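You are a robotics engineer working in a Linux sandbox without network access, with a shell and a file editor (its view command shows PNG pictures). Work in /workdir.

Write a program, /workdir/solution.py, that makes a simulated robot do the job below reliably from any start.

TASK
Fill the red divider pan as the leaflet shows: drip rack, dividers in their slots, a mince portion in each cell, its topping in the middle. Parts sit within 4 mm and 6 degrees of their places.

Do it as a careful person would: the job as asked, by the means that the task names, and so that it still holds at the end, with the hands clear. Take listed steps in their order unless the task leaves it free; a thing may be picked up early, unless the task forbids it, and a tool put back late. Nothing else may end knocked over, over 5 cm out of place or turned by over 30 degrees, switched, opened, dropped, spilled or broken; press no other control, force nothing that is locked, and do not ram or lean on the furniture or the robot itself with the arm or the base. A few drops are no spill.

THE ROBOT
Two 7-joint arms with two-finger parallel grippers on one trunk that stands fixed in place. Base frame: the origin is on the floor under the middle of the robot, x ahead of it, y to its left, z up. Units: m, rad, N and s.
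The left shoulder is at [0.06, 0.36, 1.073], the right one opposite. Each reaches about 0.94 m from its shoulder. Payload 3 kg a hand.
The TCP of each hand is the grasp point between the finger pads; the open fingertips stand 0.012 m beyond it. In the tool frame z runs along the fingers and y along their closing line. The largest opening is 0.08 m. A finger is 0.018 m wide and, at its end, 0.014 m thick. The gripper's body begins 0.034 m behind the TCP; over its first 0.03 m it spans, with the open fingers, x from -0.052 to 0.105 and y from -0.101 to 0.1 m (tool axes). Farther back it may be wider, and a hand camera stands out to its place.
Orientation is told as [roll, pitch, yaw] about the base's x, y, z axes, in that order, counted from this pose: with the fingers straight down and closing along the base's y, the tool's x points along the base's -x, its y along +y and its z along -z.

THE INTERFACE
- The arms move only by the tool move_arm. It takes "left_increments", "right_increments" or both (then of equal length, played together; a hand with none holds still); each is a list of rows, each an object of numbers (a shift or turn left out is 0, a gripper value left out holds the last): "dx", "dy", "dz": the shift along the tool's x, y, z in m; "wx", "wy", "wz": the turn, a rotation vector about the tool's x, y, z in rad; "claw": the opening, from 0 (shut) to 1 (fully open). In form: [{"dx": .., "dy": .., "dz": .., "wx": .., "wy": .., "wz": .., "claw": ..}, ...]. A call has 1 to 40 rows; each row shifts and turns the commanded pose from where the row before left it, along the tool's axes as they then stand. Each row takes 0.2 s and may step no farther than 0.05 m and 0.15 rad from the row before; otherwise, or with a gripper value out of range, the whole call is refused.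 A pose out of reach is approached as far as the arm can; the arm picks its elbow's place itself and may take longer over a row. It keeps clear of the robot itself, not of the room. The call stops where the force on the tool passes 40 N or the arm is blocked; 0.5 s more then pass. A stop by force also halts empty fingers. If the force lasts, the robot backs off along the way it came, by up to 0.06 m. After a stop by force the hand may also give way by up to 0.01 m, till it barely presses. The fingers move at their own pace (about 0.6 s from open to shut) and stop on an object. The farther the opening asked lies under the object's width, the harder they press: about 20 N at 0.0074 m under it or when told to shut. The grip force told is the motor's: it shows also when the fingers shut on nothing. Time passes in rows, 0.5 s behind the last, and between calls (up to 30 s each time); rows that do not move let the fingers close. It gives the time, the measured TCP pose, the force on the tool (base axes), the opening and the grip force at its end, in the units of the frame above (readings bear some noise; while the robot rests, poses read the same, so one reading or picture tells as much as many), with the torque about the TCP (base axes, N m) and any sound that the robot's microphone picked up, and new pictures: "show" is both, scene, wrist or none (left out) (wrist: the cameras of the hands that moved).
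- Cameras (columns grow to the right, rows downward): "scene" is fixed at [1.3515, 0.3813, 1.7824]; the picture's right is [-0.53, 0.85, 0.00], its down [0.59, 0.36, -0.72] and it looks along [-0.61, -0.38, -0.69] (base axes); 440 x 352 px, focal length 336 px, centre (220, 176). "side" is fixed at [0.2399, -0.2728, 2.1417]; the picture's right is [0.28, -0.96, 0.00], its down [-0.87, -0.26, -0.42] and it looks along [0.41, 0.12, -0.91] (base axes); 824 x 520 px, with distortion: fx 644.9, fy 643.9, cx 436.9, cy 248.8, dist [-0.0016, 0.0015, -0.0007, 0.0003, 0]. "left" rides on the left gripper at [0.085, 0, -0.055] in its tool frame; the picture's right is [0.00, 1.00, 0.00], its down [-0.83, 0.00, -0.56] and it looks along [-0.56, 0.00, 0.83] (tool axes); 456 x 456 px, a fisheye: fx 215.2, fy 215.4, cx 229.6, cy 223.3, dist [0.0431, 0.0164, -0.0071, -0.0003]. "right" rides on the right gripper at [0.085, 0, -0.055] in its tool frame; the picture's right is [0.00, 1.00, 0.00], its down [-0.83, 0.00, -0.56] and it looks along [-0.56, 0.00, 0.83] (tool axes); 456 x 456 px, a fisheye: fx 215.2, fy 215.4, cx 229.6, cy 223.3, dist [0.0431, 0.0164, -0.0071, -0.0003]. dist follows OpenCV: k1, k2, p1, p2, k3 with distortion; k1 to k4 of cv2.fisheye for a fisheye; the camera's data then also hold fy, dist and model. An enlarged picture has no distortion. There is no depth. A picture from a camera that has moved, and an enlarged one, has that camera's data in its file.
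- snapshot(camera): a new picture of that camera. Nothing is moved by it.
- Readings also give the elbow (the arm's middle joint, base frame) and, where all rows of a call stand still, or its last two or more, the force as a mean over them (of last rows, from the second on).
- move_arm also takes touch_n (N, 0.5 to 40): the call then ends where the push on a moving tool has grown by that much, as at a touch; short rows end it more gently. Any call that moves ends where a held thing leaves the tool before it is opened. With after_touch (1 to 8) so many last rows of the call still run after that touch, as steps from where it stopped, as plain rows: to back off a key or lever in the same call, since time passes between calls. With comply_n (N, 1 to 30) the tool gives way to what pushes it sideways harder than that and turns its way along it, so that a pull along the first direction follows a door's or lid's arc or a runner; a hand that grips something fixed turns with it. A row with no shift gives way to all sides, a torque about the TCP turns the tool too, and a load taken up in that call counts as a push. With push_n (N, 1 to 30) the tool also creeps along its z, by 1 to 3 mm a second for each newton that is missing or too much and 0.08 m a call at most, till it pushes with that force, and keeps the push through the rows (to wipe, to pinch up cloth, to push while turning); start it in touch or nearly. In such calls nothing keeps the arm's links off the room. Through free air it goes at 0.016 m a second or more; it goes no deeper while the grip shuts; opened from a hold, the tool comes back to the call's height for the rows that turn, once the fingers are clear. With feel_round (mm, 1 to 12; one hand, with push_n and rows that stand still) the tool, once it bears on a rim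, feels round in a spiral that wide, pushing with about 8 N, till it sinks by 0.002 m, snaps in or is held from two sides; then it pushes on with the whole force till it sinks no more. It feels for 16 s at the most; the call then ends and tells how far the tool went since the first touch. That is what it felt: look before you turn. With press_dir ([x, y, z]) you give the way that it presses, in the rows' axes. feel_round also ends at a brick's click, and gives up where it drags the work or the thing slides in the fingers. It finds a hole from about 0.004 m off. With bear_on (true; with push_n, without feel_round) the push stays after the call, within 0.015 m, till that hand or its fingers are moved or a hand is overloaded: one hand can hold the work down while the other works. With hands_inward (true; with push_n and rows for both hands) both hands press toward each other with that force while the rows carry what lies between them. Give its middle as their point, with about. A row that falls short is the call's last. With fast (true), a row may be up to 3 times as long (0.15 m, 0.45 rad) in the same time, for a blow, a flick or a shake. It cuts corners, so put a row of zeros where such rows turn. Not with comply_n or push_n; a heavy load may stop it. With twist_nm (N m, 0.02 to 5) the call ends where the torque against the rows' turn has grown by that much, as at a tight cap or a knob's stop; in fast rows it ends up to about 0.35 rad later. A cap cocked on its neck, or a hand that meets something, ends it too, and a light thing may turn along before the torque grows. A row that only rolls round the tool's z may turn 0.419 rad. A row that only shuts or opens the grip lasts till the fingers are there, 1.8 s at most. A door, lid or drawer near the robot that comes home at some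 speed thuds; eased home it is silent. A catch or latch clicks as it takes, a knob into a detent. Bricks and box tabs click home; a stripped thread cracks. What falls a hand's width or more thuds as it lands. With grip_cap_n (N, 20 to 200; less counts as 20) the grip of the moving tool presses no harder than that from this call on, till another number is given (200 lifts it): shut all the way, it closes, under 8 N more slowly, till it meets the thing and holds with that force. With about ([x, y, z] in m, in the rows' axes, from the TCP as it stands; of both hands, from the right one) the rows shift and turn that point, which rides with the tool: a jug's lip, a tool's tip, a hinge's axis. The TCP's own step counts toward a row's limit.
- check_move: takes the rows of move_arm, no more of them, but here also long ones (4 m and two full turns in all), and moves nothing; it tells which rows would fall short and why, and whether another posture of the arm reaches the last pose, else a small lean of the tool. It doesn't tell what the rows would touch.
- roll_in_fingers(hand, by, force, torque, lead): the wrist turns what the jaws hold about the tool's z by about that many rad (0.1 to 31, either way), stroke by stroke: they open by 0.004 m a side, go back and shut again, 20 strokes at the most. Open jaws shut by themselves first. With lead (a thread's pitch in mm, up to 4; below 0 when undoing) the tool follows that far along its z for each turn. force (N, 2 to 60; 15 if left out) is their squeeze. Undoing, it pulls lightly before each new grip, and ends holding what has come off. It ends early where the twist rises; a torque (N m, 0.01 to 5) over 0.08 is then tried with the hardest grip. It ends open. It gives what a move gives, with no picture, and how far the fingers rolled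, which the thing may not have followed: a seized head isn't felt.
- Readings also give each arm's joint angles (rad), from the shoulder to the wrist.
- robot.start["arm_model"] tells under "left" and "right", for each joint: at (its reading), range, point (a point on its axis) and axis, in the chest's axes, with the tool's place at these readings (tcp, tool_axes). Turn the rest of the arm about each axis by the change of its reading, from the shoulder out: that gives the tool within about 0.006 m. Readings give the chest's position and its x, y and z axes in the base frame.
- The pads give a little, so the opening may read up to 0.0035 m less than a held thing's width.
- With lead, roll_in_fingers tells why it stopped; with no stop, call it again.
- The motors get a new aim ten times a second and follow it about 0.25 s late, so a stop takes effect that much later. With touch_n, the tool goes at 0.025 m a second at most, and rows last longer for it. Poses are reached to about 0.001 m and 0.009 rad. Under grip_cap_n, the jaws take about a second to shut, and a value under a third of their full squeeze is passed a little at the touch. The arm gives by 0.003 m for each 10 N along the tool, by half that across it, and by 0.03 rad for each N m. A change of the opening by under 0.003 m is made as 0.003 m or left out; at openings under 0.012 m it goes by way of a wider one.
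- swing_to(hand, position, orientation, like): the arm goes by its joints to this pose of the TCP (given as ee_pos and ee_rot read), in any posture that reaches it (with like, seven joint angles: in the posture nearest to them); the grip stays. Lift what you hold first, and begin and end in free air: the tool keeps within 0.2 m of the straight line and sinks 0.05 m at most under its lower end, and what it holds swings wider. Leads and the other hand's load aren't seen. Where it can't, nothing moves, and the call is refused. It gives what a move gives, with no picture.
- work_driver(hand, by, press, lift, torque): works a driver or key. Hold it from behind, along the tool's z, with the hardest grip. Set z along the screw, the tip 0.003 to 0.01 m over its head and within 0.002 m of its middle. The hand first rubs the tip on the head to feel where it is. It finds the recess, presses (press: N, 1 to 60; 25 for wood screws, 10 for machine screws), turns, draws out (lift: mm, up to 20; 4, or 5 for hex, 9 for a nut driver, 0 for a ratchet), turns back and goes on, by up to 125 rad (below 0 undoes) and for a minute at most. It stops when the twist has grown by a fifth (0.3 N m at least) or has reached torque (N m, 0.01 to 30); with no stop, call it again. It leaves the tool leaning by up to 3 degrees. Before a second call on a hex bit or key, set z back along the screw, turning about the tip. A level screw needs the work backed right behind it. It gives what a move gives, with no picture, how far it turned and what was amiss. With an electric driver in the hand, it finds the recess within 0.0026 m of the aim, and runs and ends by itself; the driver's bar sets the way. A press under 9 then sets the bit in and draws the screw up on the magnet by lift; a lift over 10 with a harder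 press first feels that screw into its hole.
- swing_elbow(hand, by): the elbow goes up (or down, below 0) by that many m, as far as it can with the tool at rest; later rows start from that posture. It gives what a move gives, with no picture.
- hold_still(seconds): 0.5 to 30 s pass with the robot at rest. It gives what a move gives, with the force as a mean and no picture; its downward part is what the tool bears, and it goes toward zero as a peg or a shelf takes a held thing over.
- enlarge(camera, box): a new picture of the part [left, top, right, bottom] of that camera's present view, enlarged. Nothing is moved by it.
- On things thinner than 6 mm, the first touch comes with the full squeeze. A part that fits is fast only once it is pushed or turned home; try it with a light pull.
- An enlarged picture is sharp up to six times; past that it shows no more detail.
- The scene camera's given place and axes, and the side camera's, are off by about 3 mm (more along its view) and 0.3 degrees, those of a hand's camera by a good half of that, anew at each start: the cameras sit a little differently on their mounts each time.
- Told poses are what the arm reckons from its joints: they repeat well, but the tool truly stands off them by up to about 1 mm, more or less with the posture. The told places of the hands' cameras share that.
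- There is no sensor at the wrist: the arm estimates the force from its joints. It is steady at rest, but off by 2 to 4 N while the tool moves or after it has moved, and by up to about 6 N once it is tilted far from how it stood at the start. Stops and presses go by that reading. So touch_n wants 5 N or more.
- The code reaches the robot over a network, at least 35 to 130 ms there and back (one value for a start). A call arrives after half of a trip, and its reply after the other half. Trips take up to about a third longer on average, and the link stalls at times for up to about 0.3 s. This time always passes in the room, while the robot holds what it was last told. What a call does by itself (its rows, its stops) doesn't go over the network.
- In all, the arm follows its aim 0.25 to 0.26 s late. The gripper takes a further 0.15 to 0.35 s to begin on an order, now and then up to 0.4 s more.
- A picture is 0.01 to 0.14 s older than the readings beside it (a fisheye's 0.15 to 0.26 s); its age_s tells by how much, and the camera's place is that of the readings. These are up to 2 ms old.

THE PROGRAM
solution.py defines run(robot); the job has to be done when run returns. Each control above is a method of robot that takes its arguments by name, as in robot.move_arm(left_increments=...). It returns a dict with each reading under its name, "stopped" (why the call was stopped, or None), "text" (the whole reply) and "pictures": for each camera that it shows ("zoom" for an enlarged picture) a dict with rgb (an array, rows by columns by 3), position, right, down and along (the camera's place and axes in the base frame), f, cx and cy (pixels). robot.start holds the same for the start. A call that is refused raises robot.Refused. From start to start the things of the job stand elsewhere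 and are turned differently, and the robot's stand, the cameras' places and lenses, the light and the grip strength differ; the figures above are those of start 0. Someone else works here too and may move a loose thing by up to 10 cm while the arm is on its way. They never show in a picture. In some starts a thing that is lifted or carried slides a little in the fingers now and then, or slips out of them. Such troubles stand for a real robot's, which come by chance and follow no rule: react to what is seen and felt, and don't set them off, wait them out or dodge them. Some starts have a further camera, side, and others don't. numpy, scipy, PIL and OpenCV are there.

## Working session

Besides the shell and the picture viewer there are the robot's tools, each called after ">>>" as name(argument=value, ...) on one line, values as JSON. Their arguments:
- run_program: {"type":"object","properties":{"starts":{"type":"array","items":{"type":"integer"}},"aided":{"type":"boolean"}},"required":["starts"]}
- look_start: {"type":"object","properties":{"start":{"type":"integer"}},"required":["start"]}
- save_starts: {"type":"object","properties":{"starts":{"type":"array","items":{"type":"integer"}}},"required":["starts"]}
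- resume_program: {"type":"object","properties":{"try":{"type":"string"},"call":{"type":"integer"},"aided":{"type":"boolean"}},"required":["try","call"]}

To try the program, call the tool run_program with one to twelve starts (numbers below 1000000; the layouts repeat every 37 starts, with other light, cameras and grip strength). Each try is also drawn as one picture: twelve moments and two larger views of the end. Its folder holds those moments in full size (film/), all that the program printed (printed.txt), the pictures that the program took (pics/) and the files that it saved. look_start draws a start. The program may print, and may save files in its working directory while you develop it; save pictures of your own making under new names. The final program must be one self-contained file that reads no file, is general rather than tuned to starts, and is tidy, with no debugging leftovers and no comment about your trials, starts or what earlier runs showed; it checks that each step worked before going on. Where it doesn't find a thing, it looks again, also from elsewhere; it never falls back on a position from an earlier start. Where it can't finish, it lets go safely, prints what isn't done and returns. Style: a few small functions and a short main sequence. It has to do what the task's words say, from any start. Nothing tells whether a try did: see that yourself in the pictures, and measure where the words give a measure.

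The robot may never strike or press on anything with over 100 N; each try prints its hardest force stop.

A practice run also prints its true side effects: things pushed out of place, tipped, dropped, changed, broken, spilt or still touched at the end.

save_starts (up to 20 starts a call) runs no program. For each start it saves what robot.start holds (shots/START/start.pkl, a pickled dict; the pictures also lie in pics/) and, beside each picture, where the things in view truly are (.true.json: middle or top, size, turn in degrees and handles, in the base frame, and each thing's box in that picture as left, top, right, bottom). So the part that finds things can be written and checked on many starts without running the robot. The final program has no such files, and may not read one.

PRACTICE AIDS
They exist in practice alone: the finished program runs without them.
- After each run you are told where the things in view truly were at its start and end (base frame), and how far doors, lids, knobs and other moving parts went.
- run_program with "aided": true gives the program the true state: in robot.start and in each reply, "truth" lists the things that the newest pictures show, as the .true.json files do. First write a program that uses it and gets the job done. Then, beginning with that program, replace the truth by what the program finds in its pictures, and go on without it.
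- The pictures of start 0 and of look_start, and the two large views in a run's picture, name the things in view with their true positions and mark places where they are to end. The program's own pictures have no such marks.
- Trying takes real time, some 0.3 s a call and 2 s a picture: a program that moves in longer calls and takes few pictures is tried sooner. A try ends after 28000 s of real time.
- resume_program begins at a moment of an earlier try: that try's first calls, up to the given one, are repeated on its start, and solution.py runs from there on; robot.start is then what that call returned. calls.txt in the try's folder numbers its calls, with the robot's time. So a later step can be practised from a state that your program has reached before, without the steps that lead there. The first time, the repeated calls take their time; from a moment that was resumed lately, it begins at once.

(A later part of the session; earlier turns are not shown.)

View /workdir/out/a.png

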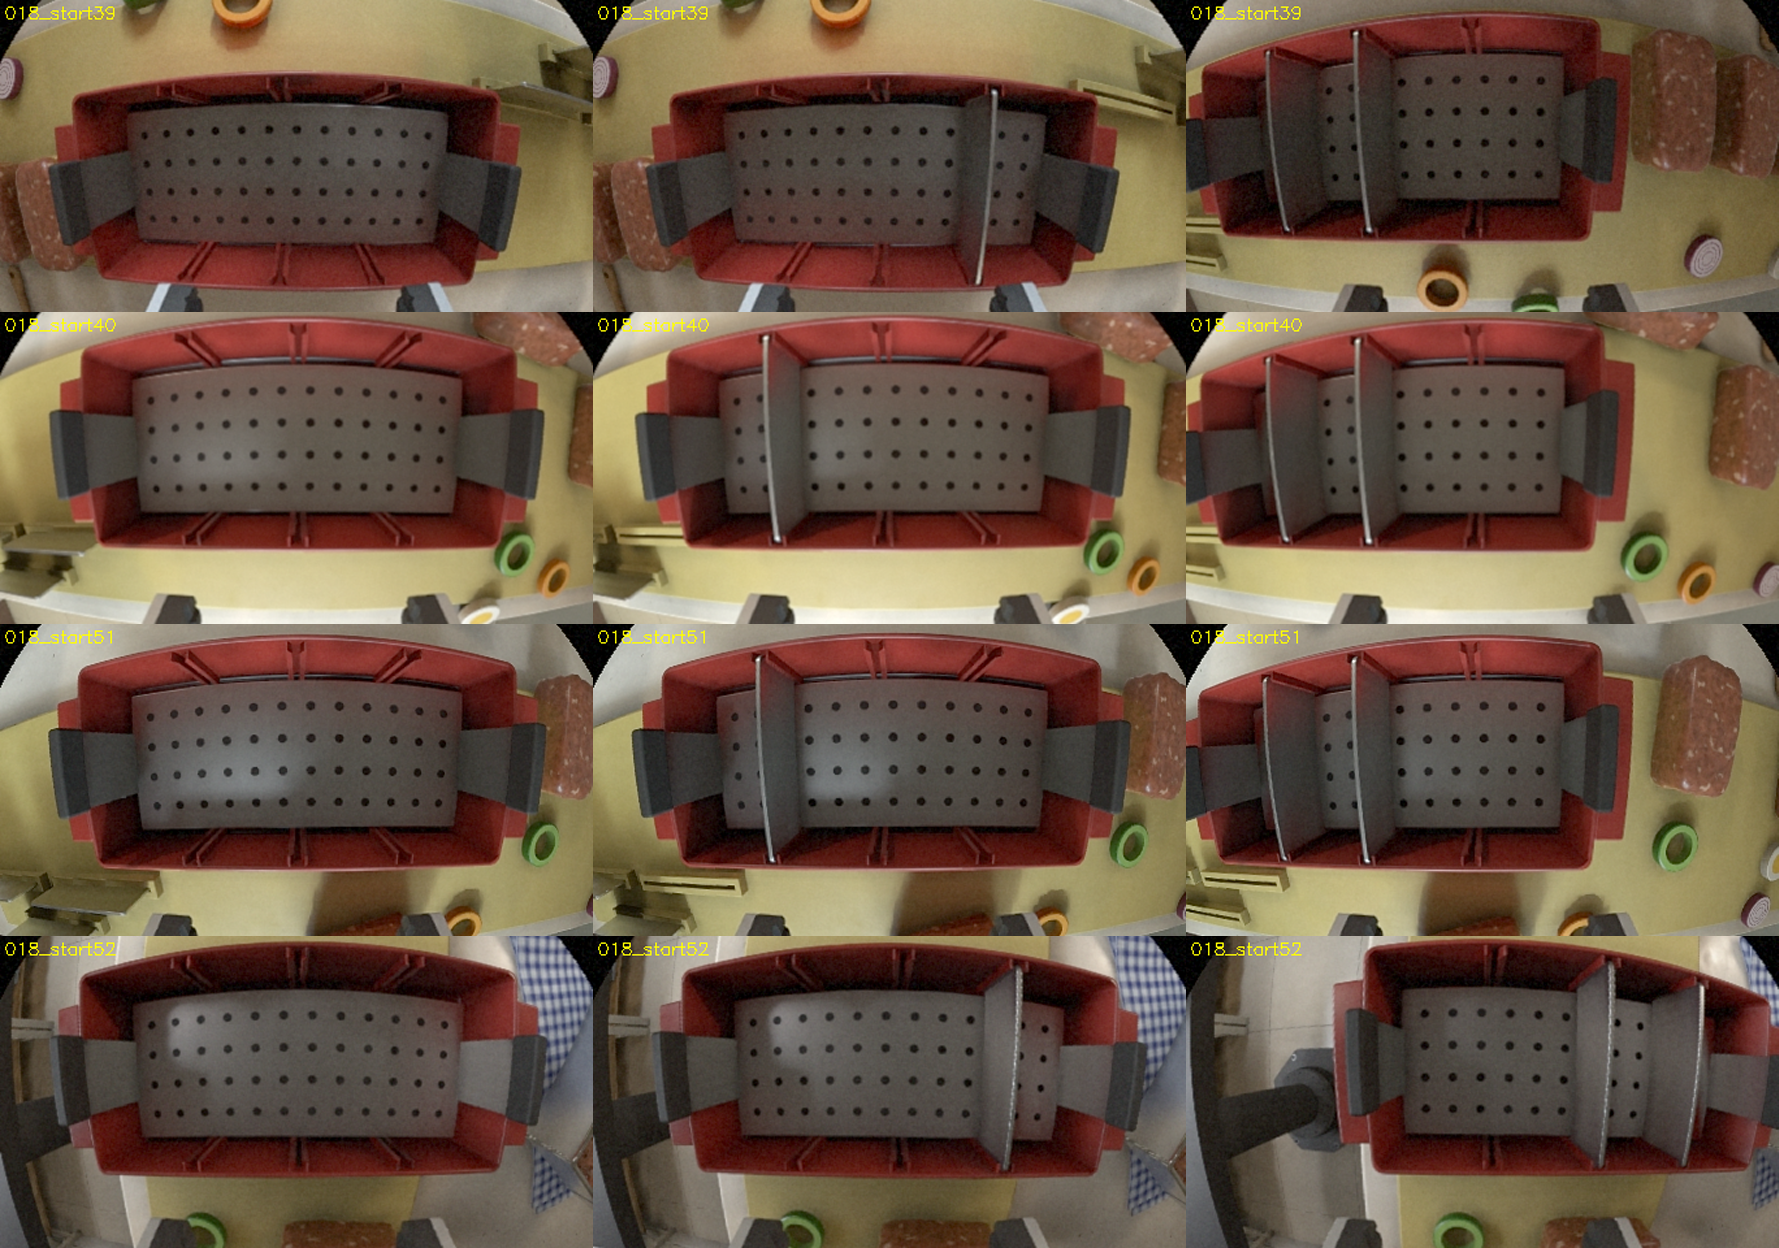

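```bash
cd /workdir; ls; wc -l src/*; cat src/a_geom.py
```

```text
dev
out
pics
runs
shots
solution.py
src
start0
  115 src/a_geom.py
  125 src/b_arm.py
  241 src/c_vision.py
  180 src/d_plan.py
  372 src/e_job.py
 1033 total
"""Fill the divider pan as the leaflet shows: rack, dividers, mince, toppings.

Poses are 4x4 matrices in the base frame. A thing's frame lies in the middle of its underside, with y along the
line on which the fingers close. A hand's frame lies in the TCP, with z up the fingers and y along their closing line.
"""
from collections import namedtuple
from copy import copy
from functools import lru_cache
from itertools import product

import cv2
import numpy as np
from numpy.linalg import inv, norm
from scipy.spatial import ConvexHull
from scipy.spatial.transform import Rotation

MM = 0.001
COUNTER, BOARD = 0.910, 0.922
BOARD_HALF = np.array([0.11, 0.42])
HOLDERS = [(-0.042, 0.22), (-0.085, 0.29), (-0.042, 0.355)]  # the dividers' stands on the board
SLOTS = [0.0545, 0.0, -0.0545]  # along the pan
CELLS = [0.0825, 0.0275, -0.0275, -0.0825]  # their middles along the pan
TOPPINGS = ["onion", "green pepper", "egg", "orange pepper"]  # from left to right on the leaflet
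FOOD = ["mince", *TOPPINGS]


# ---------------------------------------------------------------- poses and shapes

def frame(x=0.0, y=0.0, z=0.0, roll=0.0, pitch=0.0, yaw=0.0):
    """The pose that is turned by yaw, then tipped by the level rotation vector (roll, pitch)."""
    pose = np.eye(4)
    tip, turn = (cv2.Rodrigues(np.array(vector, float))[0] for vector in ((roll, pitch, 0), (0, 0, yaw)))
    pose[:3, :3] = tip @ turn
    pose[:3, 3] = x, y, z
    return pose


def unframe(pose):
    """The six numbers that frame() makes this pose of."""
    up, turn = pose[:3, 2], pose[:3, :3]
    tip = np.array([-up[1], up[0]]) / np.sinc(np.arccos(np.clip(up[2], -0.999, 1)) / np.pi)
    return np.r_[pose[:3, 3], tip, np.arctan2(turn[1, 0] - turn[0, 1], turn[0, 0] + turn[1, 1])]


def raised(pose, height):
    return frame(z=height) @ pose


def apply(pose, points):
    return points @ np.swapaxes(pose[..., :3, :3], -1, -2) + pose[..., None, :3, 3]


def apart(pose, other):
    return norm(pose[:3, 3] - other[:3, 3])


def wrapped(angle, period=2 * np.pi):
    return (angle + period / 2) % period - period / 2


def box(xs, ys, zs):
    """The corners of a box whose limits are given in mm."""
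    return np.array(list(product(xs, ys, zs)), float) * MM


def rounded(half_x, half_y, corner, levels):
    """An upright body with rounded corners; levels holds its (height, inset) pairs, all in mm."""
    angle = (np.arange(32) + 0.5) * np.pi / 16
    ring = np.c_[np.cos(angle), np.sin(angle)]
    core = np.sign(ring) * (half_x - corner, half_y - corner)
    return np.vstack([np.c_[core + ring * (corner - inset), np.full(32, z)] for z, inset in levels]) * MM


def mirrored(*parts):
    return [part * (side, side, 1) for part in parts for side in (1, -1)]


SLICE = [rounded(19.7, 19.7, 19.7, [(0, 0), (10.5, 0)])]
SHAPES = {  # convex parts
    "pan": mirrored(box((53, 56), (-116, 116), (0, 61)), box((-56, 56), (113, 116), (0, 61)),
                    box((-40, 40), (116, 132), (58, 61))),
    "rack": [box((-46.5, 46.5), (-110, 110), (7, 9))] + mirrored(box((-20.5, 20.5), (104, 112), (64, 84))),
    "divider": [np.vstack([box((-50, 50), (-1, 1), (0,)), box((-52, 52), (-1, 1), (49,))])],
    "mince": [rounded(44.4, 23, 11, [(0, 3), (1, 1), (3.5, 0), (34, 0), (38, 1.2), (40.6, 3.7), (41.8, 8)])],
    **{name: SLICE for name in TOPPINGS},
}
Grip = namedtuple("Grip", "width tips offsets force")  # tips: the fingertips' height; force: the least that holds it
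GRIPS = {"rack": Grip(0.008, 0.065, (0.108, -0.108), None), "divider": Grip(0.002, 0.035, (0,), None),
         "mince": Grip(0.047, 0.024, (0,), 3.3), **{name: Grip(0.040, 0.002, (0,), 1.5) for name in TOPPINGS}}
CAMERA = frame(-0.085, 0, 0.055)  # on the hand


def hand_parts(gap):
    """The hand's convex parts: fingers, body, wrist, the box beside it and the camera."""
    y = gap / 2 / MM
    finger = np.vstack([box((-9, 9), (y, y + 14.5), (-12.5,)), box((-10, 10), (y, y + 26), (21,))])
    return mirrored(finger, box((-11, 11), (y + 10, y + 26), (21, 33))) + [
        box((-20, 20), (-104, 104), (32, 105)), box((-45, 45), (-45, 45), (108, 200)),
        box((28, 54), (-13, 13), (44, 80)), box((-108, -72), (-13, 13), (44, 82))]


class Thing:
    def __init__(self, kind, pose):
        self.kind, self.pose = kind, pose

    def parts(self):
        return [apply(self.pose, part) for part in SHAPES[self.kind]]

    def middle(self):
        return apply(self.pose, np.vstack(SHAPES[self.kind])).mean(0)

    def holds(self, point):
        """Whether the point lies within this thing's bounds."""
        local, corners = apply(inv(self.pose), point[None])[0], np.vstack(SHAPES[self.kind])
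        return ((corners.min(0) - 0.005 < local) & (local < corners.max(0) + 0.005)).all()
```

```bash
cd /workdir; cat src/b_arm.py; cat src/c_vision.py
```

```text
# ---------------------------------------------------------------- the arms

class Arm:
    REACH = 0.715  # from the shoulder to the wrist
    TWIST = 2.6  # the last joint's travel to either side

    def __init__(self, robot, name, side):
        self.robot, self.name, self.side = robot, name, side
        self.shoulder = np.array([0.06, 0.36 * side, 1.073])
        self.reading, self.mount_errors = robot.start, []

    @property
    def pose(self):
        pose = frame(*self.reading[self.name + "_ee_pos"])
        pose[:3, :3] = Rotation.from_euler("xyz", self.reading[self.name + "_ee_rot"]).as_matrix()
        return pose

    @property
    def gap(self):
        return self.reading[self.name + "_finger_gap"]

    @property
    def squeeze(self):
        return self.reading[self.name + "_grasp_force"]

    def span(self, poses):
        """How far the wrist has to be from the shoulder for these poses of the hand."""
        up = poses[..., :3, 2]
        way = poses[..., :3, 3] + 0.207 * up - self.shoulder
        along = (way * up).sum(-1)
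        return np.hypot(along, norm(way - along[..., None] * up, axis=-1) - 0.088)

    def twist(self, poses):
        """How far the last joint stands from the middle of its travel."""
        way = poses[..., :3, 3] + 0.207 * poses[..., :3, 2] - self.shoulder
        yaw = np.arctan2(poses[..., 1, 0] - poses[..., 0, 1], poses[..., 0, 0] + poses[..., 1, 1])
        return wrapped(yaw - np.arctan2(way[..., 1], way[..., 0]) + self.side * np.pi / 4)

    def within_reach(self, pose):
        """The pose, drawn toward the shoulder as far as need be."""
        pose = pose.copy()
        while self.span(pose) > self.REACH:
            way = pose[:2, 3] - self.shoulder[:2]
            pose[:2, 3] -= way / norm(way) * MM
        return pose

    def path(self, goals, step):
        """Short steps from here through the goals that turn the hand the way its last joint allows."""
        poses = [self.pose]
        for goal in map(self.within_reach, goals):
            first, last = unframe(poses[-1]), unframe(goal)
            turn = self.twist(goal) - self.twist(poses[-1])
            way = np.r_[last[:5] - first[:5], turn + wrapped(last[5] - first[5] - turn)]
            count = int(max(norm(way[:3]), norm(way[3:]) * 0.3) / step) + 1
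            poses += [self.within_reach(frame(*(first + way * (index + 1) / count))) for index in range(count)]
        return np.array(poses)

    def send(self, rows, **options):
        """Play rows; False if the arm was stopped on the way."""
        for first in range(0, len(rows), 40):
            self.reading = self.robot.move_arm(**{self.name + "_increments": rows[first:first + 40]}, **options)
            if self.reading["stopped"]:
                return False
        return True

    def move(self, *goals, gap=None, step=0.035, **options):
        """Go through the poses in turn; False if the arm was stopped on the way."""
        poses, rows = self.path(goals, step), []
        for change in inv(poses[:-1]) @ poses[1:]:
            numbers = np.r_[change[:3, 3], Rotation.from_matrix(change[:3, :3]).as_rotvec()] * (-1, 1, -1, -1, 1, -1)
            rows.append(dict(zip(("dx", "dy", "dz", "wx", "wy", "wz"), numbers.tolist())))
        if gap is not None:
            rows[0]["claw"] = gap / 0.08
        return self.send(rows, **options)

    def settle(self, goal, touch):
        """Feel the way to the pose; False if something stays in the way."""
        return any(self.move(goal, touch_n=touch) or apart(self.pose, goal) < 0.0025 for _ in range(3))

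    def draw(self, motion):
        """Press down lightly from here, and keep pressing while the hand makes the motion."""
        self.send([{}] * 3)
        press = dict(push_n=max(self.reading[self.name + "_wrist_force"][2] + 4, 1),
                     press_dir=(self.pose[2, :3] * (1, -1, 1)).tolist())
        self.send([{}] * 10, **press)
        self.move(motion @ self.pose, step=0.0017, **press)
        self.move(raised(self.pose, 0.03))

    def fingers(self, gap, wait=0, **options):
        self.send([{"claw": float(np.clip(gap / 0.08, 0, 1))}] + [{}] * wait, **options)

    def pinch(self, kind):
        """Shut the fingers on steel, or on food just far enough to bear it."""
        width, force = GRIPS[kind].width, GRIPS[kind].force
        if force is None:
            return self.fingers(0, grip_cap_n=200)
        asked = width - 0.0012 - force / 3300
        for _ in range(5):
            self.fingers(asked, 4, grip_cap_n=20)
            if self.squeeze > force or self.gap < width - 0.006:
                return
            asked -= min(force + 1.3 - self.squeeze, 4.5) / 3000
            self.fingers(self.gap + 0.005)

    def let_go(self, gap):
        self.fingers(gap)
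        self.move(raised(self.pose, 0.012), touch_n=8)
        self.move(raised(self.pose, 0.04))

    def has(self, kind):
        return self.squeeze > 0.5 and self.gap > 0.5 * GRIPS[kind].width

    def view(self):
        """The last picture, with the camera's place set right by where the open fingers show."""
        view = View(self.reading["pictures"][self.name], self.pose, self.gap)
        if self.gap > 0.0797 and len(self.mount_errors) < 7:
            self.mount_errors.append(mount_error(view))
        view.eye -= self.pose[:3, :3] @ np.median(self.mount_errors or [np.zeros(3)], 0)
        return view

    def look(self):
        self.send([{}] * 5, show="wrist")
        return self.view()


# ---------------------------------------------------------------- seeing

ANY = (-9, 9)
COLOURS = {  # limits of brightness, redness and blueness, each as a logarithm and counted from the board's
    "yellow": (ANY, (-0.15, 0.15), (-0.25, 0.22)),
    "red": (ANY, (0.62, 9), (0.05, 9)),
    "mince": ((-1.7, 0.3), (0.12, 0.72), (-0.1, 0.55)),
    "steel": (ANY, (-0.3, 0.2), (0.2, 0.8)),
    "green": (ANY, (-9, -0.12), (-9, 0.25)),
    "orange": (ANY, (0.12, 0.8), (-9, 0.03)),
    "white": ((-0.25, 9), (-0.2, 0.08), (0.2, 0.7)),
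    "yolk": (ANY, (-0.05, 0.3), (-9, -0.22)),
}


def solids(parts):
    """The bounding planes of convex parts."""
    planes = [np.unique(ConvexHull(part).equations.round(6), axis=0) for part in parts]
    return np.array([np.resize(own, (max(map(len, planes)), 4)) for own in planes], np.float32)


class Outline:
    """Convex parts of one colour."""

    def __init__(self, colour, *parts):
        self.colour, self.parts, self.solids, ends, sides = colour, parts, solids(parts), [], []
        for hull in map(ConvexHull, parts):
            for (face, corner), other in np.ndenumerate(hull.neighbors):
                if face < other and not np.allclose(*hull.equations[[face, other]]):
                    ends.append(hull.points[np.delete(hull.simplices[face], corner)])
                    sides.append(hull.equations[[face, other]])
        self.ends, self.sides = np.array(ends), np.array(sides)

    def contour(self, eye):
        """Points along the silhouette as seen from the eye, their outward normals and their weights."""
        facing = self.sides @ np.r_[eye, 1] > 0
        edges = np.flatnonzero(facing[:, 0] != facing[:, 1])
        lengths = norm(self.ends[edges, 1] - self.ends[edges, 0], axis=1) / 0.005
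        counts = np.ceil(lengths).astype(int)
        shares = np.concatenate([(np.arange(count) + 0.5) / count for count in counts])[:, None]
        edges = edges.repeat(counts)
        way = self.ends[edges, 1] - self.ends[edges, 0]
        points = self.ends[edges, 0] + shares * way
        normals = np.cross(way, points - eye)
        sines = norm(normals, axis=1) / norm(way, axis=1) / norm(points - eye, axis=1)
        normals *= (np.sign((normals * self.sides[edges, :, :3].sum(1)).sum(1)) / norm(normals, axis=1))[:, None]
        outer = ~crosses(self.solids, eye, points + normals * MM, 9)
        return points[outer], normals[outer], ((lengths / counts).repeat(counts) * sines)[outer]


def crosses(planes, eye, points, depth=1.0, margin=0.0):
    """Whether the sight lines to the points meet one of the solids within this share of their length."""
    slope = planes[..., :3] @ np.float32(points - eye).T + 1e-12
    share = np.float32(margin - planes @ np.r_[eye, 1])[..., None] / slope
    enter, leave = np.where(slope < 0, share, 0).max(1), np.where(slope > 0, share, depth).min(1)
    return (np.maximum(enter, 0) < np.minimum(leave, depth)).any(0)


HOLES = [box((x - 2.5, x + 2.5), (y - 2.5, y + 2.5), (8.9, 9))
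         for x, y in product((np.arange(4) - 1.5) * 20, (np.arange(12) - 5.5) * 17.47)]
OUTLINES = {
    "board": [Outline("yellow", box((-110, 110), (-420, 420), (-12, 0)))],
    "pan": [Outline("red", rounded(55.3, 115.6, 4, [(58.5, 0), (60.5, 0)]), box((-39.4, 39.4), (-131.5, 131.5), (58, 61))),
            Outline("dark", box((-54.3, 54.3), (-113.8, 113.8), (61.4, 61.5)))],
    "rack": [Outline("hole", *HOLES), Outline("steel", SHAPES["rack"][0])],
    "divider": [Outline("steel", box((-52, 52), (-1, 1), (48.8, 49)))],
    "mince": [Outline("mince", *SHAPES["mince"])],
    "onion": [Outline("purple", *SLICE)],
    "green pepper": [Outline("green", *SLICE)],
    "egg": [Outline("yolk", rounded(11.5, 11.5, 11.5, [(10.4, 0), (10.5, 0)])), Outline("white", *SLICE)],
    "orange pepper": [Outline("orange", *SLICE)],
}
SLOT_LINES = {y: Outline("steel", box((-50, 50), (y / MM - 1, y / MM + 1), (61.3, 61.5))) for y in SLOTS}
IN_PAN = {**OUTLINES, "mince": [Outline("bright", *SHAPES["mince"])]}
SOLIDS = {kind: solids(parts) for kind, parts in SHAPES.items()}
FINGER = [box((-9, -8.9), (49.3, 54.4), (-10, 8)), box((-9, -8.9), (52.4, 67), (21.7, 40)),
          np.vstack([box((-9, -8.9), (48, 55.8), (5.3,)), box((-9, -8.9), (59, 67), (22,))])]
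FINGERS = [Outline("bright", *FINGER, *(part * (1, -1, 1) for part in FINGER))]  # white faces of the open fingers


class View:
    """A picture from a hand's camera."""

    def __init__(self, picture, hand, gap):
        self.lens, self.hand, self.gap, self.eye = picture, hand, gap, np.array(picture["position"])
        self.axes = np.column_stack([picture[name] for name in ("right", "down", "along")])
        self.fingers = solids(hand_parts(gap)[:5])
        self.rgb = cv2.GaussianBlur(picture["rgb"].astype(np.float32), (0, 0), 0.6) + 8
        red, green, blue = cv2.split(np.log(self.rgb))
        tones = np.dstack([(red + green + blue) / 3, red - green, blue - green])
        board = tones[(abs(tones[..., 1:] - (0.15, -0.58)) < (0.13, 0.2)).all(-1)]
        self.tones = tones - np.float32(np.median(board, 0) if len(board) > 2000 else (4.4, 0.15, -0.57))
        self.scores = {}

    def score(self, colour):
        """From 0 to 1, how much each pixel has this colour."""
        if colour not in self.scores:
            light = self.tones[..., 0].copy()
            if colour == "hole":
                disc = cv2.getStructuringElement(cv2.MORPH_ELLIPSE, (15, 15))
                self.scores[colour] = np.clip(cv2.morphologyEx(light, cv2.MORPH_BLACKHAT, disc) / 0.5, 0, 1)
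            elif colour == "purple":
                self.scores[colour] = np.clip((self.tones[..., 2] - 0.3) / 0.35, 0, 1)
            elif colour in ("bright", "dark"):
                contrast = light - cv2.blur(light, (25, 25))
                self.scores[colour] = np.clip(0.5 + (contrast if colour == "bright" else -contrast), 0, 1)
            else:
                low, high = np.float32(COLOURS[colour]).T
                inside = np.minimum(self.tones - low, high - self.tones) / np.float32((0.5, 0.14, 0.14))
                self.scores[colour] = np.clip(inside.min(-1) + 0.5, 0, 1)
        return self.scores[colour]

    def project(self, points):
        local = (points - self.eye) @ self.axes
        across = norm(local[..., :2], axis=-1, keepdims=True) + 1e-12
        angle = np.arctan2(across, local[..., 2:])
        angle = angle * np.polyval([*self.lens["dist"][::-1], 1], np.minimum(angle, 1.3) ** 2)
        pixels = local[..., :2] / across * angle * (self.lens["f"], self.lens["fy"])
        return np.float32(pixels + (self.lens["cx"] - 0.5, self.lens["cy"] - 0.5))

    def sample(self, image, points):
        return cv2.remap(image, self.project(points), None, cv2.INTER_LINEAR, borderMode=cv2.BORDER_REPLICATE)

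    def shows(self, points, things=()):
        """Whether the points lie in the picture, with neither the hand nor one of the things before them."""
        off_centre = self.project(points) - np.array(self.rgb.shape[1::-1]) / 2
        shown = (abs(off_centre).max(-1) < len(self.rgb) / 2 - 5) & (norm(off_centre, axis=-1) < 1.1 * self.lens["f"])
        for pose, planes in [(self.hand, self.fingers)] + [(thing.pose, SOLIDS[thing.kind]) for thing in things]:
            local = apply(inv(pose), np.vstack([self.eye, points[shown]]))
            shown[shown] = ~crosses(planes, local[0], local[1:], margin=MM)
        return shown

    def edges(self, colour, points, normals, reach):
        """Along each normal, where the likeliest edge of this colour lies, how clear it is, and the search's step."""
        steps = np.maximum(norm(points - self.eye, axis=1) / self.lens["f"] * 0.7, reach / 5)
        ticks = np.arange(-14, 15)
        lines = points[:, None] + normals[:, None] * (steps[:, None] * ticks)[..., None]
        rgb, score = self.sample(self.rgb, lines), self.sample(self.score(colour), lines)
        change = norm(rgb[:, 4:-2] - rgb[:, 2:-4], axis=-1) / rgb.mean((1, 2))[:, None]
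        fall = (score[:, :-6] + score[:, 1:-5] - score[:, 5:-1] - score[:, 6:]) / 2
        clarity = change / (change + 0.3) * (0.15 + fall.clip(0))
        peaks = (change[:, 1:-1] >= change[:, :-2]) & (change[:, 1:-1] > change[:, 2:])
        nearness = np.exp(-0.5 * (ticks[4:-4] / np.maximum(reach / steps, 2.0)[:, None]) ** 2)
        rated = clarity[:, 1:-1] * peaks * nearness
        best, rows = rated.argmax(1), np.arange(len(points))
        before, peak, after = (change[rows, best + k] for k in range(3))
        tick = ticks[4:-4][best] + np.clip(0.5 * (after - before) / (2 * peak - before - after + 1e-6), -0.5, 0.5)
        return tick * steps, rated[rows, best], steps


def fit(outlines, pose, views, slack, reach=0.008, things=(), alike=()):
    """The pose near the given one whose outlines lie on the pictures' edges, and how well they do, from 0 to 1.

    Slack tells how far it may be off, along (mm) and about (degrees) its own axes. Things may hide it; those of them
    that are alike also blot out the edges that they stand behind.
    """
    pivot = frame(*np.vstack(outlines[-1].parts).mean(0))
    prior = np.diag(1 / np.r_[np.multiply(slack[:3], MM), np.radians(slack[3:])] ** 2)
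    first = pose = pose @ pivot
    for reach in np.geomspace(reach, max(reach / 5, MM), 7)[[0, 1, 2, 3, 4, 5, 6, 6, 6]]:
        normal, pull, found, total = prior.copy(), prior @ unframe(inv(pose) @ first), 0, 1e-9
        for view, outline in product(views, outlines):
            own = pose @ inv(pivot)
            eye = apply(inv(own), view.eye[None])[0]
            local, outward, weights = outline.contour(eye)
            beside = local + outward * 0.002
            shown = view.shows(apply(own, local), things)
            for thing in alike:
                there = apply(inv(thing.pose) @ own, np.vstack([eye, beside]))
                shown &= ~crosses(SOLIDS[thing.kind], there[0], there[1:], 9)
            if shown.any():
                local, outward, weights = local[shown], outward[shown], weights[shown]
                offsets, clarity, steps = view.edges(outline.colour, apply(own, local), outward @ own[:3, :3].T, reach)
                levers = np.c_[outward, np.cross(local - pivot[:3, 3], outward)]
                weighted = levers.T * (weights * clarity / (steps ** 2 + (0.5 * MM) ** 2))
                normal, pull = normal + weighted @ levers, pull + weighted @ offsets
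                found, total = found + weights @ np.minimum(clarity / 0.3, 1), total + weights.sum()
                TRACE.append((view, apply(own, local), outward @ own[:3, :3].T, offsets, clarity, local, weights))
        pose = pose @ frame(*np.linalg.solve(normal, pull))
    return pose @ inv(pivot), found / (total + 3)


def mount_error(view):
    """How far the camera's told place is off, in the hand's axes."""
    body = copy(view)
    body.fingers = view.fingers[4:]
    return (inv(view.hand) @ fit(FINGERS, view.hand, [body], (2, 2, 2, 0.01, 0.01, 0.01), 0.003)[0])[:3, 3]


def stencil(outline, yaw, cell):
    """The outline from above, as weights on a grid: positive just inside it, negative just outside."""
    parts = [apply(frame(yaw=yaw), part)[:, 1::-1] / cell for part in outline.parts]
    half = np.ceil(abs(np.vstack(parts)).max(0)).astype(int) + 6
    inside = np.zeros(2 * half[::-1] + 1, np.uint8)
    for part in parts:
        cv2.fillConvexPoly(inside, cv2.convexHull(np.int32((part * 0.99 + half) * 16)), 1, shift=4)
    inner, outer = (cv2.distanceTransform(side, cv2.DIST_L2, 3) for side in (inside, 1 - inside))
    inner, outer = (np.float32((0 < depth) & (depth < 4.5)) for depth in (inner, outer))
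    return inner / inner.sum() - outer / outer.sum()


def spot(kind, views, middle, half, level=BOARD):
    """Where such a thing seems to stand, within half of the middle: (likeness, pose) pairs, the likeliest first."""
    cell = 0.005 if kind == "board" else 0.002
    xs, ys = (np.arange(mid - span, mid + span, cell) for mid, span in zip(middle, half))
    yaws = np.radians([0] if kind in TOPPINGS else range(-8, 9, 2) if kind == "board" else
                      range(-90, 90, 10 if kind == "mince" else 3))
    likeness = np.zeros((len(yaws), len(xs), len(ys)), np.float32)
    outlines = OUTLINES[kind][:1] if kind == "egg" else OUTLINES[kind]
    for outline in outlines:
        height = level + min(outline.parts[0][:, 2].max(), 0.03 if kind == "mince" else 1)
        grid = np.stack(np.broadcast_arrays(xs[:, None], ys, height), -1)
        coarse = grid[::5, ::5]
        weights = [cv2.resize(view.shows(coarse.reshape(-1, 3)).reshape(coarse.shape[:2])
                              * ((view.eye[2] - height) / norm(coarse - view.eye, axis=-1)) ** 12, grid.shape[1::-1])
                   for view in views]
        plan = sum(weight * view.sample(view.score(outline.colour), grid) for view, weight in zip(views, weights))
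        plan = np.float32(plan / (sum(weights) + 1e-9))
        for layer, yaw in zip(likeness, yaws):
            layer += cv2.filter2D(plan, -1, stencil(outline, yaw, cell), borderType=cv2.BORDER_CONSTANT)
    best = likeness.max(0) / len(outlines)
    peaks = np.argwhere((best == cv2.dilate(best, np.ones((13, 13)))) & (best > 0.08))
    found = [(best[i, j], frame(xs[i], ys[j], level, yaw=yaws[likeness[:, i, j].argmax()])) for i, j in peaks]
    return sorted(found, key=lambda pair: -pair[0])


def rests(kind, pose, board):
    """How a thing at about this place can lie: on the board, on the counter, or leaning from one to the other."""
    x, y, *_, yaw = unframe(inv(board) @ pose)
    side = np.argmax(abs(np.array([x, y])) - BOARD_HALF)
    out = np.sign([x, y]) * np.eye(2)[side]
    over = out @ (x, y) - BOARD_HALF[side]
    extent = (apply(frame(yaw=yaw), SHAPES[kind][0])[:, :2] @ out).max()
    tilt = np.arcsin((BOARD - COUNTER) / (np.clip(over, 0, extent) + extent))
    leaning = frame(x, y, -np.clip(over, 0, extent) * np.tan(tilt), -out[1] * tilt, out[0] * tilt, yaw)
    ways = [(over < 0.008, frame(x, y, yaw=yaw)), (-0.008 < over < extent + 0.008, leaning),
            (over > extent - 0.008, frame(x, y, COUNTER - BOARD, yaw=yaw))]
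    return [board @ way for possible, way in ways if possible]
TRACE = []
```

```bash
cd /workdir; cat src/d_plan.py
```

```text
# ---------------------------------------------------------------- planning grips

NO_WAY = 100  # the cost of a pose that is out of reach or blocked


def surface(parts):
    """Points all over the undersides and flanks of these parts."""
    points = []
    for part in parts:
        low, high = part[part[:, 2] == part[:, 2].min()], part[part[:, 2] == part[:, 2].max()]
        for share in (0, 0.15, 0.4, 0.7, 1):
            level = low + share * (high - low) if len(part) == 8 else part * (1, 1, share)
            xs, ys = (np.linspace(a, b, int((b - a) / 0.006) + 2) for a, b in zip(level.min(0)[:2], level.max(0)[:2]))
            flank = share > 0 and np.ptp(xs) > 0.023
            points += product(xs[[0, -1]] if flank else xs, ys, level[:1, 2])
    return np.array(points)


@lru_cache
def hand_points(gap):
    return surface(hand_parts(gap))


class Relief:
    """How high things stand on and around the board, on a grid of 1 mm."""
    CORNER, SIZE = np.array([0.3, -0.6]), (900, 1500)

    def __init__(self, board, things):
        self.board = board
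        heights = np.full(self.SIZE, COUNTER, np.float32)
        parts = [apply(board, box((-110, 110), (-420, 420), (0,)))]
        parts += [apply(board @ frame(x, y), box((-8, 8), (-58, 58), (12,))) for x, y in HOLDERS]
        parts += [part for thing in things for part in thing.parts()]
        for part in sorted(parts, key=lambda part: part[:, 2].max()):
            outline = cv2.convexHull(np.column_stack(self.cells(part)[::-1]).astype(np.int32))
            cv2.fillConvexPoly(heights, outline, part[:, 2].max())
        self.grown = np.stack([cv2.dilate(heights, cv2.getStructuringElement(cv2.MORPH_ELLIPSE, (2 * mm + 1,) * 2))
                               for mm in (0, 3, 7)])

    def cells(self, points):
        cells = np.clip(np.rint((points[..., :2] - self.CORNER) / MM), 0, np.subtract(self.SIZE, 1)).astype(int)
        return cells[..., 0], cells[..., 1]

    def overlap(self, points):
        """How far the points would have to rise to be clear of things by 0, by 3 and by 7 mm all round."""
        rows, columns = self.cells(points)
        return np.maximum((self.grown[:, rows, columns] - points[..., 2]).max(-1), 0)

    def risk(self, points):
        """How deep the points reach behind and beside the board, where other kitchen things stand."""
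        local = apply(inv(self.board), points[..., ::5, :])
        outside = np.maximum(local[..., 0] - BOARD_HALF[0], abs(local[..., 1]) - BOARD_HALF[1])
        return np.maximum(np.minimum(2 * (outside - 0.03), 0.2) - local[..., 2], 0).max(-1)


def leanings(tips, offsets=(0,)):
    """Poses of the hand with its fingertips this high, leaning more or less about the closing line."""
    return np.array([frame(0, y, tips + 0.0125 * np.cos(lean) + 0.009 * abs(np.sin(lean)), pitch=lean)
                     for y in offsets for lean in np.radians([0, 10, -10, 20, -20, 30, -30, 40, -40, 50, -50])])


def holds(kind):
    """The ways to hold a thing, as poses of the hand in its frame."""
    return leanings(GRIPS[kind].tips, GRIPS[kind].offsets)


def turns(kind):
    """The turns under which a thing looks the same."""
    return np.array([frame(yaw=yaw) for yaw in np.radians(range(0, 360, 15 if kind in TOPPINGS else 180))])


def effort(arms, poses, rise):
    """For each arm, what it costs to come straight down by rise into these poses."""
    above = poses.copy()
    above[..., 2, 3] += rise
    lean, costs = np.arccos(np.clip(poses[..., 2, 2], -1, 1)), []
    for arm in arms:
        span, twist = np.maximum(arm.span(poses), arm.span(above)), abs(arm.twist(poses))
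        beyond = (span > arm.REACH - 0.003) | (twist > arm.TWIST) | (lean > 0.9)
        costs.append(4 * lean ** 2 + 0.1 * twist ** 2 + 1900 * np.maximum(span - 0.675, 0) ** 2 + NO_WAY * beyond)
    return np.array(costs)


def hindrance(poses, gap, relief):
    """What it costs that the hand in these poses comes near to things."""
    points = apply(poses, hand_points(gap))
    touching, close, near = relief.overlap(points)
    return NO_WAY * (touching > 0) + 1000 * touching + 2 * (close > 0) + (near > 0) + 30 * relief.risk(points)


def ways_to_take(arms, kind, pose, relief):
    """For each arm, hold and turn the cost, and for each hold and turn the hand's pose and opening."""
    poses, gaps = pose @ turns(kind) @ holds(kind)[:, None], GRIPS[kind].width + np.array([0.016, 0.007])
    costs = np.array([hindrance(poses, gap, relief) + price for price, gap in enumerate(gaps)])
    return effort(arms, poses, 0.035) + costs.min(0), poses, gaps[costs.argmin(0)]


def ways_to_put(arms, kind, goal, relief, grips=None):
    """For each arm, hold and turn the cost, and the hand's poses, as low as it can go over the goal."""
    rolls = (0, 0.1, -0.1) if kind == "mince" else (0,)
    places = np.concatenate([goal @ frame(roll=roll) @ turns(kind) for roll in rolls])
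    poses = places @ (holds(kind) if grips is None else grips)[:, None]
    points = apply(poses, hand_points(GRIPS[kind].width + 0.008)) - (0, 0, MM)
    _, drop, close = relief.overlap(points)
    poses[..., 2, 3] += drop
    cost = (200 if kind == "mince" else 500) * drop + (close > drop + MM) + 30 * relief.risk(points)
    cost += np.repeat(60 * np.abs(rolls), len(turns(kind)))
    return effort(arms, poses, np.maximum(BOARD + 0.068 - goal[2, 3] - drop, 0.01)) + cost, poses


def way_to_slide(arms, thing, motion, relief):
    """Arm and hand pose for pressing on a thing's top, a little behind its middle, and drawing it along; or None."""
    way = (motion @ thing.pose - thing.pose)[:3, 3] @ thing.pose[:3, :3]
    top = thing.pose @ frame(*-0.15 * way[:2], SHAPES[thing.kind][0][:, 2].max())
    poses = frame(*top[:3, 3]) @ turns(TOPPINGS[0]) @ leanings(0)[:, None]
    costs = sum(effort(arms, ends, 0.01) + hindrance(ends, 0, relief) for ends in (poses, motion @ poses))
    best = np.unravel_index(costs.argmin(), costs.shape)
    return (arms[best[0]], poses[best[1:]]) if costs[best] < NO_WAY else None


def free(kind, places, relief, margin):
    """Whether such a thing would lie on the board at these places, and clear of others by that margin (0, 1 or 2)."""
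    footprint = np.array(list(product(np.linspace(-1, 1, 13), np.linspace(-1, 1, 9), [1])))
    points = apply(places, footprint * (*SHAPES[kind][0].max(0)[:2] - 0.002, MM))
    on_board = (abs(apply(inv(relief.board), points)[..., :2]) < BOARD_HALF).all((-1, -2))
    return on_board, relief.overlap(points)[margin] == 0


def stopovers(kind, relief):
    """Free places on the board, those first that lie nearest to both shoulders."""
    places = np.array([relief.board @ frame(x, y, yaw=yaw) for x, y, yaw in product(
        np.arange(-0.08, 0.09, 0.02), np.arange(-0.38, 0.39, 0.02), np.radians(range(0, 180, 30)))])
    places = places[np.logical_and(*free(kind, places, relief, 2))]
    return places[np.argsort(np.hypot(places[:, 0, 3] - 0.06, abs(places[:, 1, 3]) + 0.36))]


def route(arms, kind, pose, goal, relief):
    """The cost of getting a thing to its goal, and the stopover at which it had best be gripped anew, if any."""
    take, put = ways_to_take(arms, kind, pose, relief)[0].min(2), ways_to_put(arms, kind, goal, relief)[0].min(2)
    routes, least = [((take + put).min(), None)], take.min() + put.min()
    for place in stopovers(kind, relief)[:200:5] if kind in FOOD and take.min() < NO_WAY else ():
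        if min(cost for cost, _ in routes) < least + 8:
            break
        first = take + ways_to_put(arms, kind, place, relief)[0].min(2)
        second = ways_to_take(arms, kind, place, relief)[0].min(2) + put
        routes.append((first.min() + second.min() + 6, place))
    return min(routes, key=lambda option: option[0])


def best_shift(arms, thing, relief):
    """The slide along the board after which a thing that can't be gripped lies best for a grip."""
    x, y, *_, yaw = unframe(thing.pose)
    options = []
    for angle, length in product(np.radians(range(0, 360, 30)), (0.025, 0.045)):
        way = np.array([np.cos(angle), np.sin(angle)]) * length
        places = np.array([frame(*(x, y) + share * way, BOARD, yaw=yaw) for share in (0.3, 0.6, 1)])
        on_board, clear = free(thing.kind, places, relief, 0)
        cost = ways_to_take(arms, thing.kind, places[-1], relief)[0].min() + 100 * way[0]
        options.append((cost + 40 * ~on_board[-1] + NO_WAY * (~clear).sum(), frame(*way * 1.2)))
    motions = (motion for _, motion in sorted(options, key=lambda option: option[0]))
    return next((motion for motion in motions if way_to_slide(arms, thing, motion, relief)), np.eye(4))


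def carriage(arm, kind, hold, end, relief, detours):
    """Poses that bring a held thing to above the end, low, and by the detour that crosses the fewest things."""
    load, ways = apply(inv(hold), surface(SHAPES[kind])), []
    for detour in detours:
        poses = arm.path([detour @ end, end], 0.025)
        poses[:, 2, 3] = COUNTER
        points = apply(poses, np.vstack([load, hand_points(round(arm.gap, 3))]))
        heights = COUNTER + np.maximum(relief.overlap(points)[2], relief.risk(points)) + 0.012
        heights[-1] = max(heights[-1], end[2, 3] + 0.008)
        poses[:, 2, 3] = np.maximum.reduce([np.pad(heights, 2, "edge")[k:k + len(heights)] for k in range(5)])
        below = relief.grown[0][relief.cells(points[:, :len(load)])]
        middles = apply(inv(relief.board), (poses @ inv(hold))[:, :3, 3])
        cost = 1 + 8 * (below > BOARD + 0.02).any(1) + 40 * (middles[:, 0] < -BOARD_HALF[0])
        ways.append((cost.sum() + 100 * (arm.span(detour @ end) > arm.REACH), poses))
    return min(ways, key=lambda way: way[0])[1]
```

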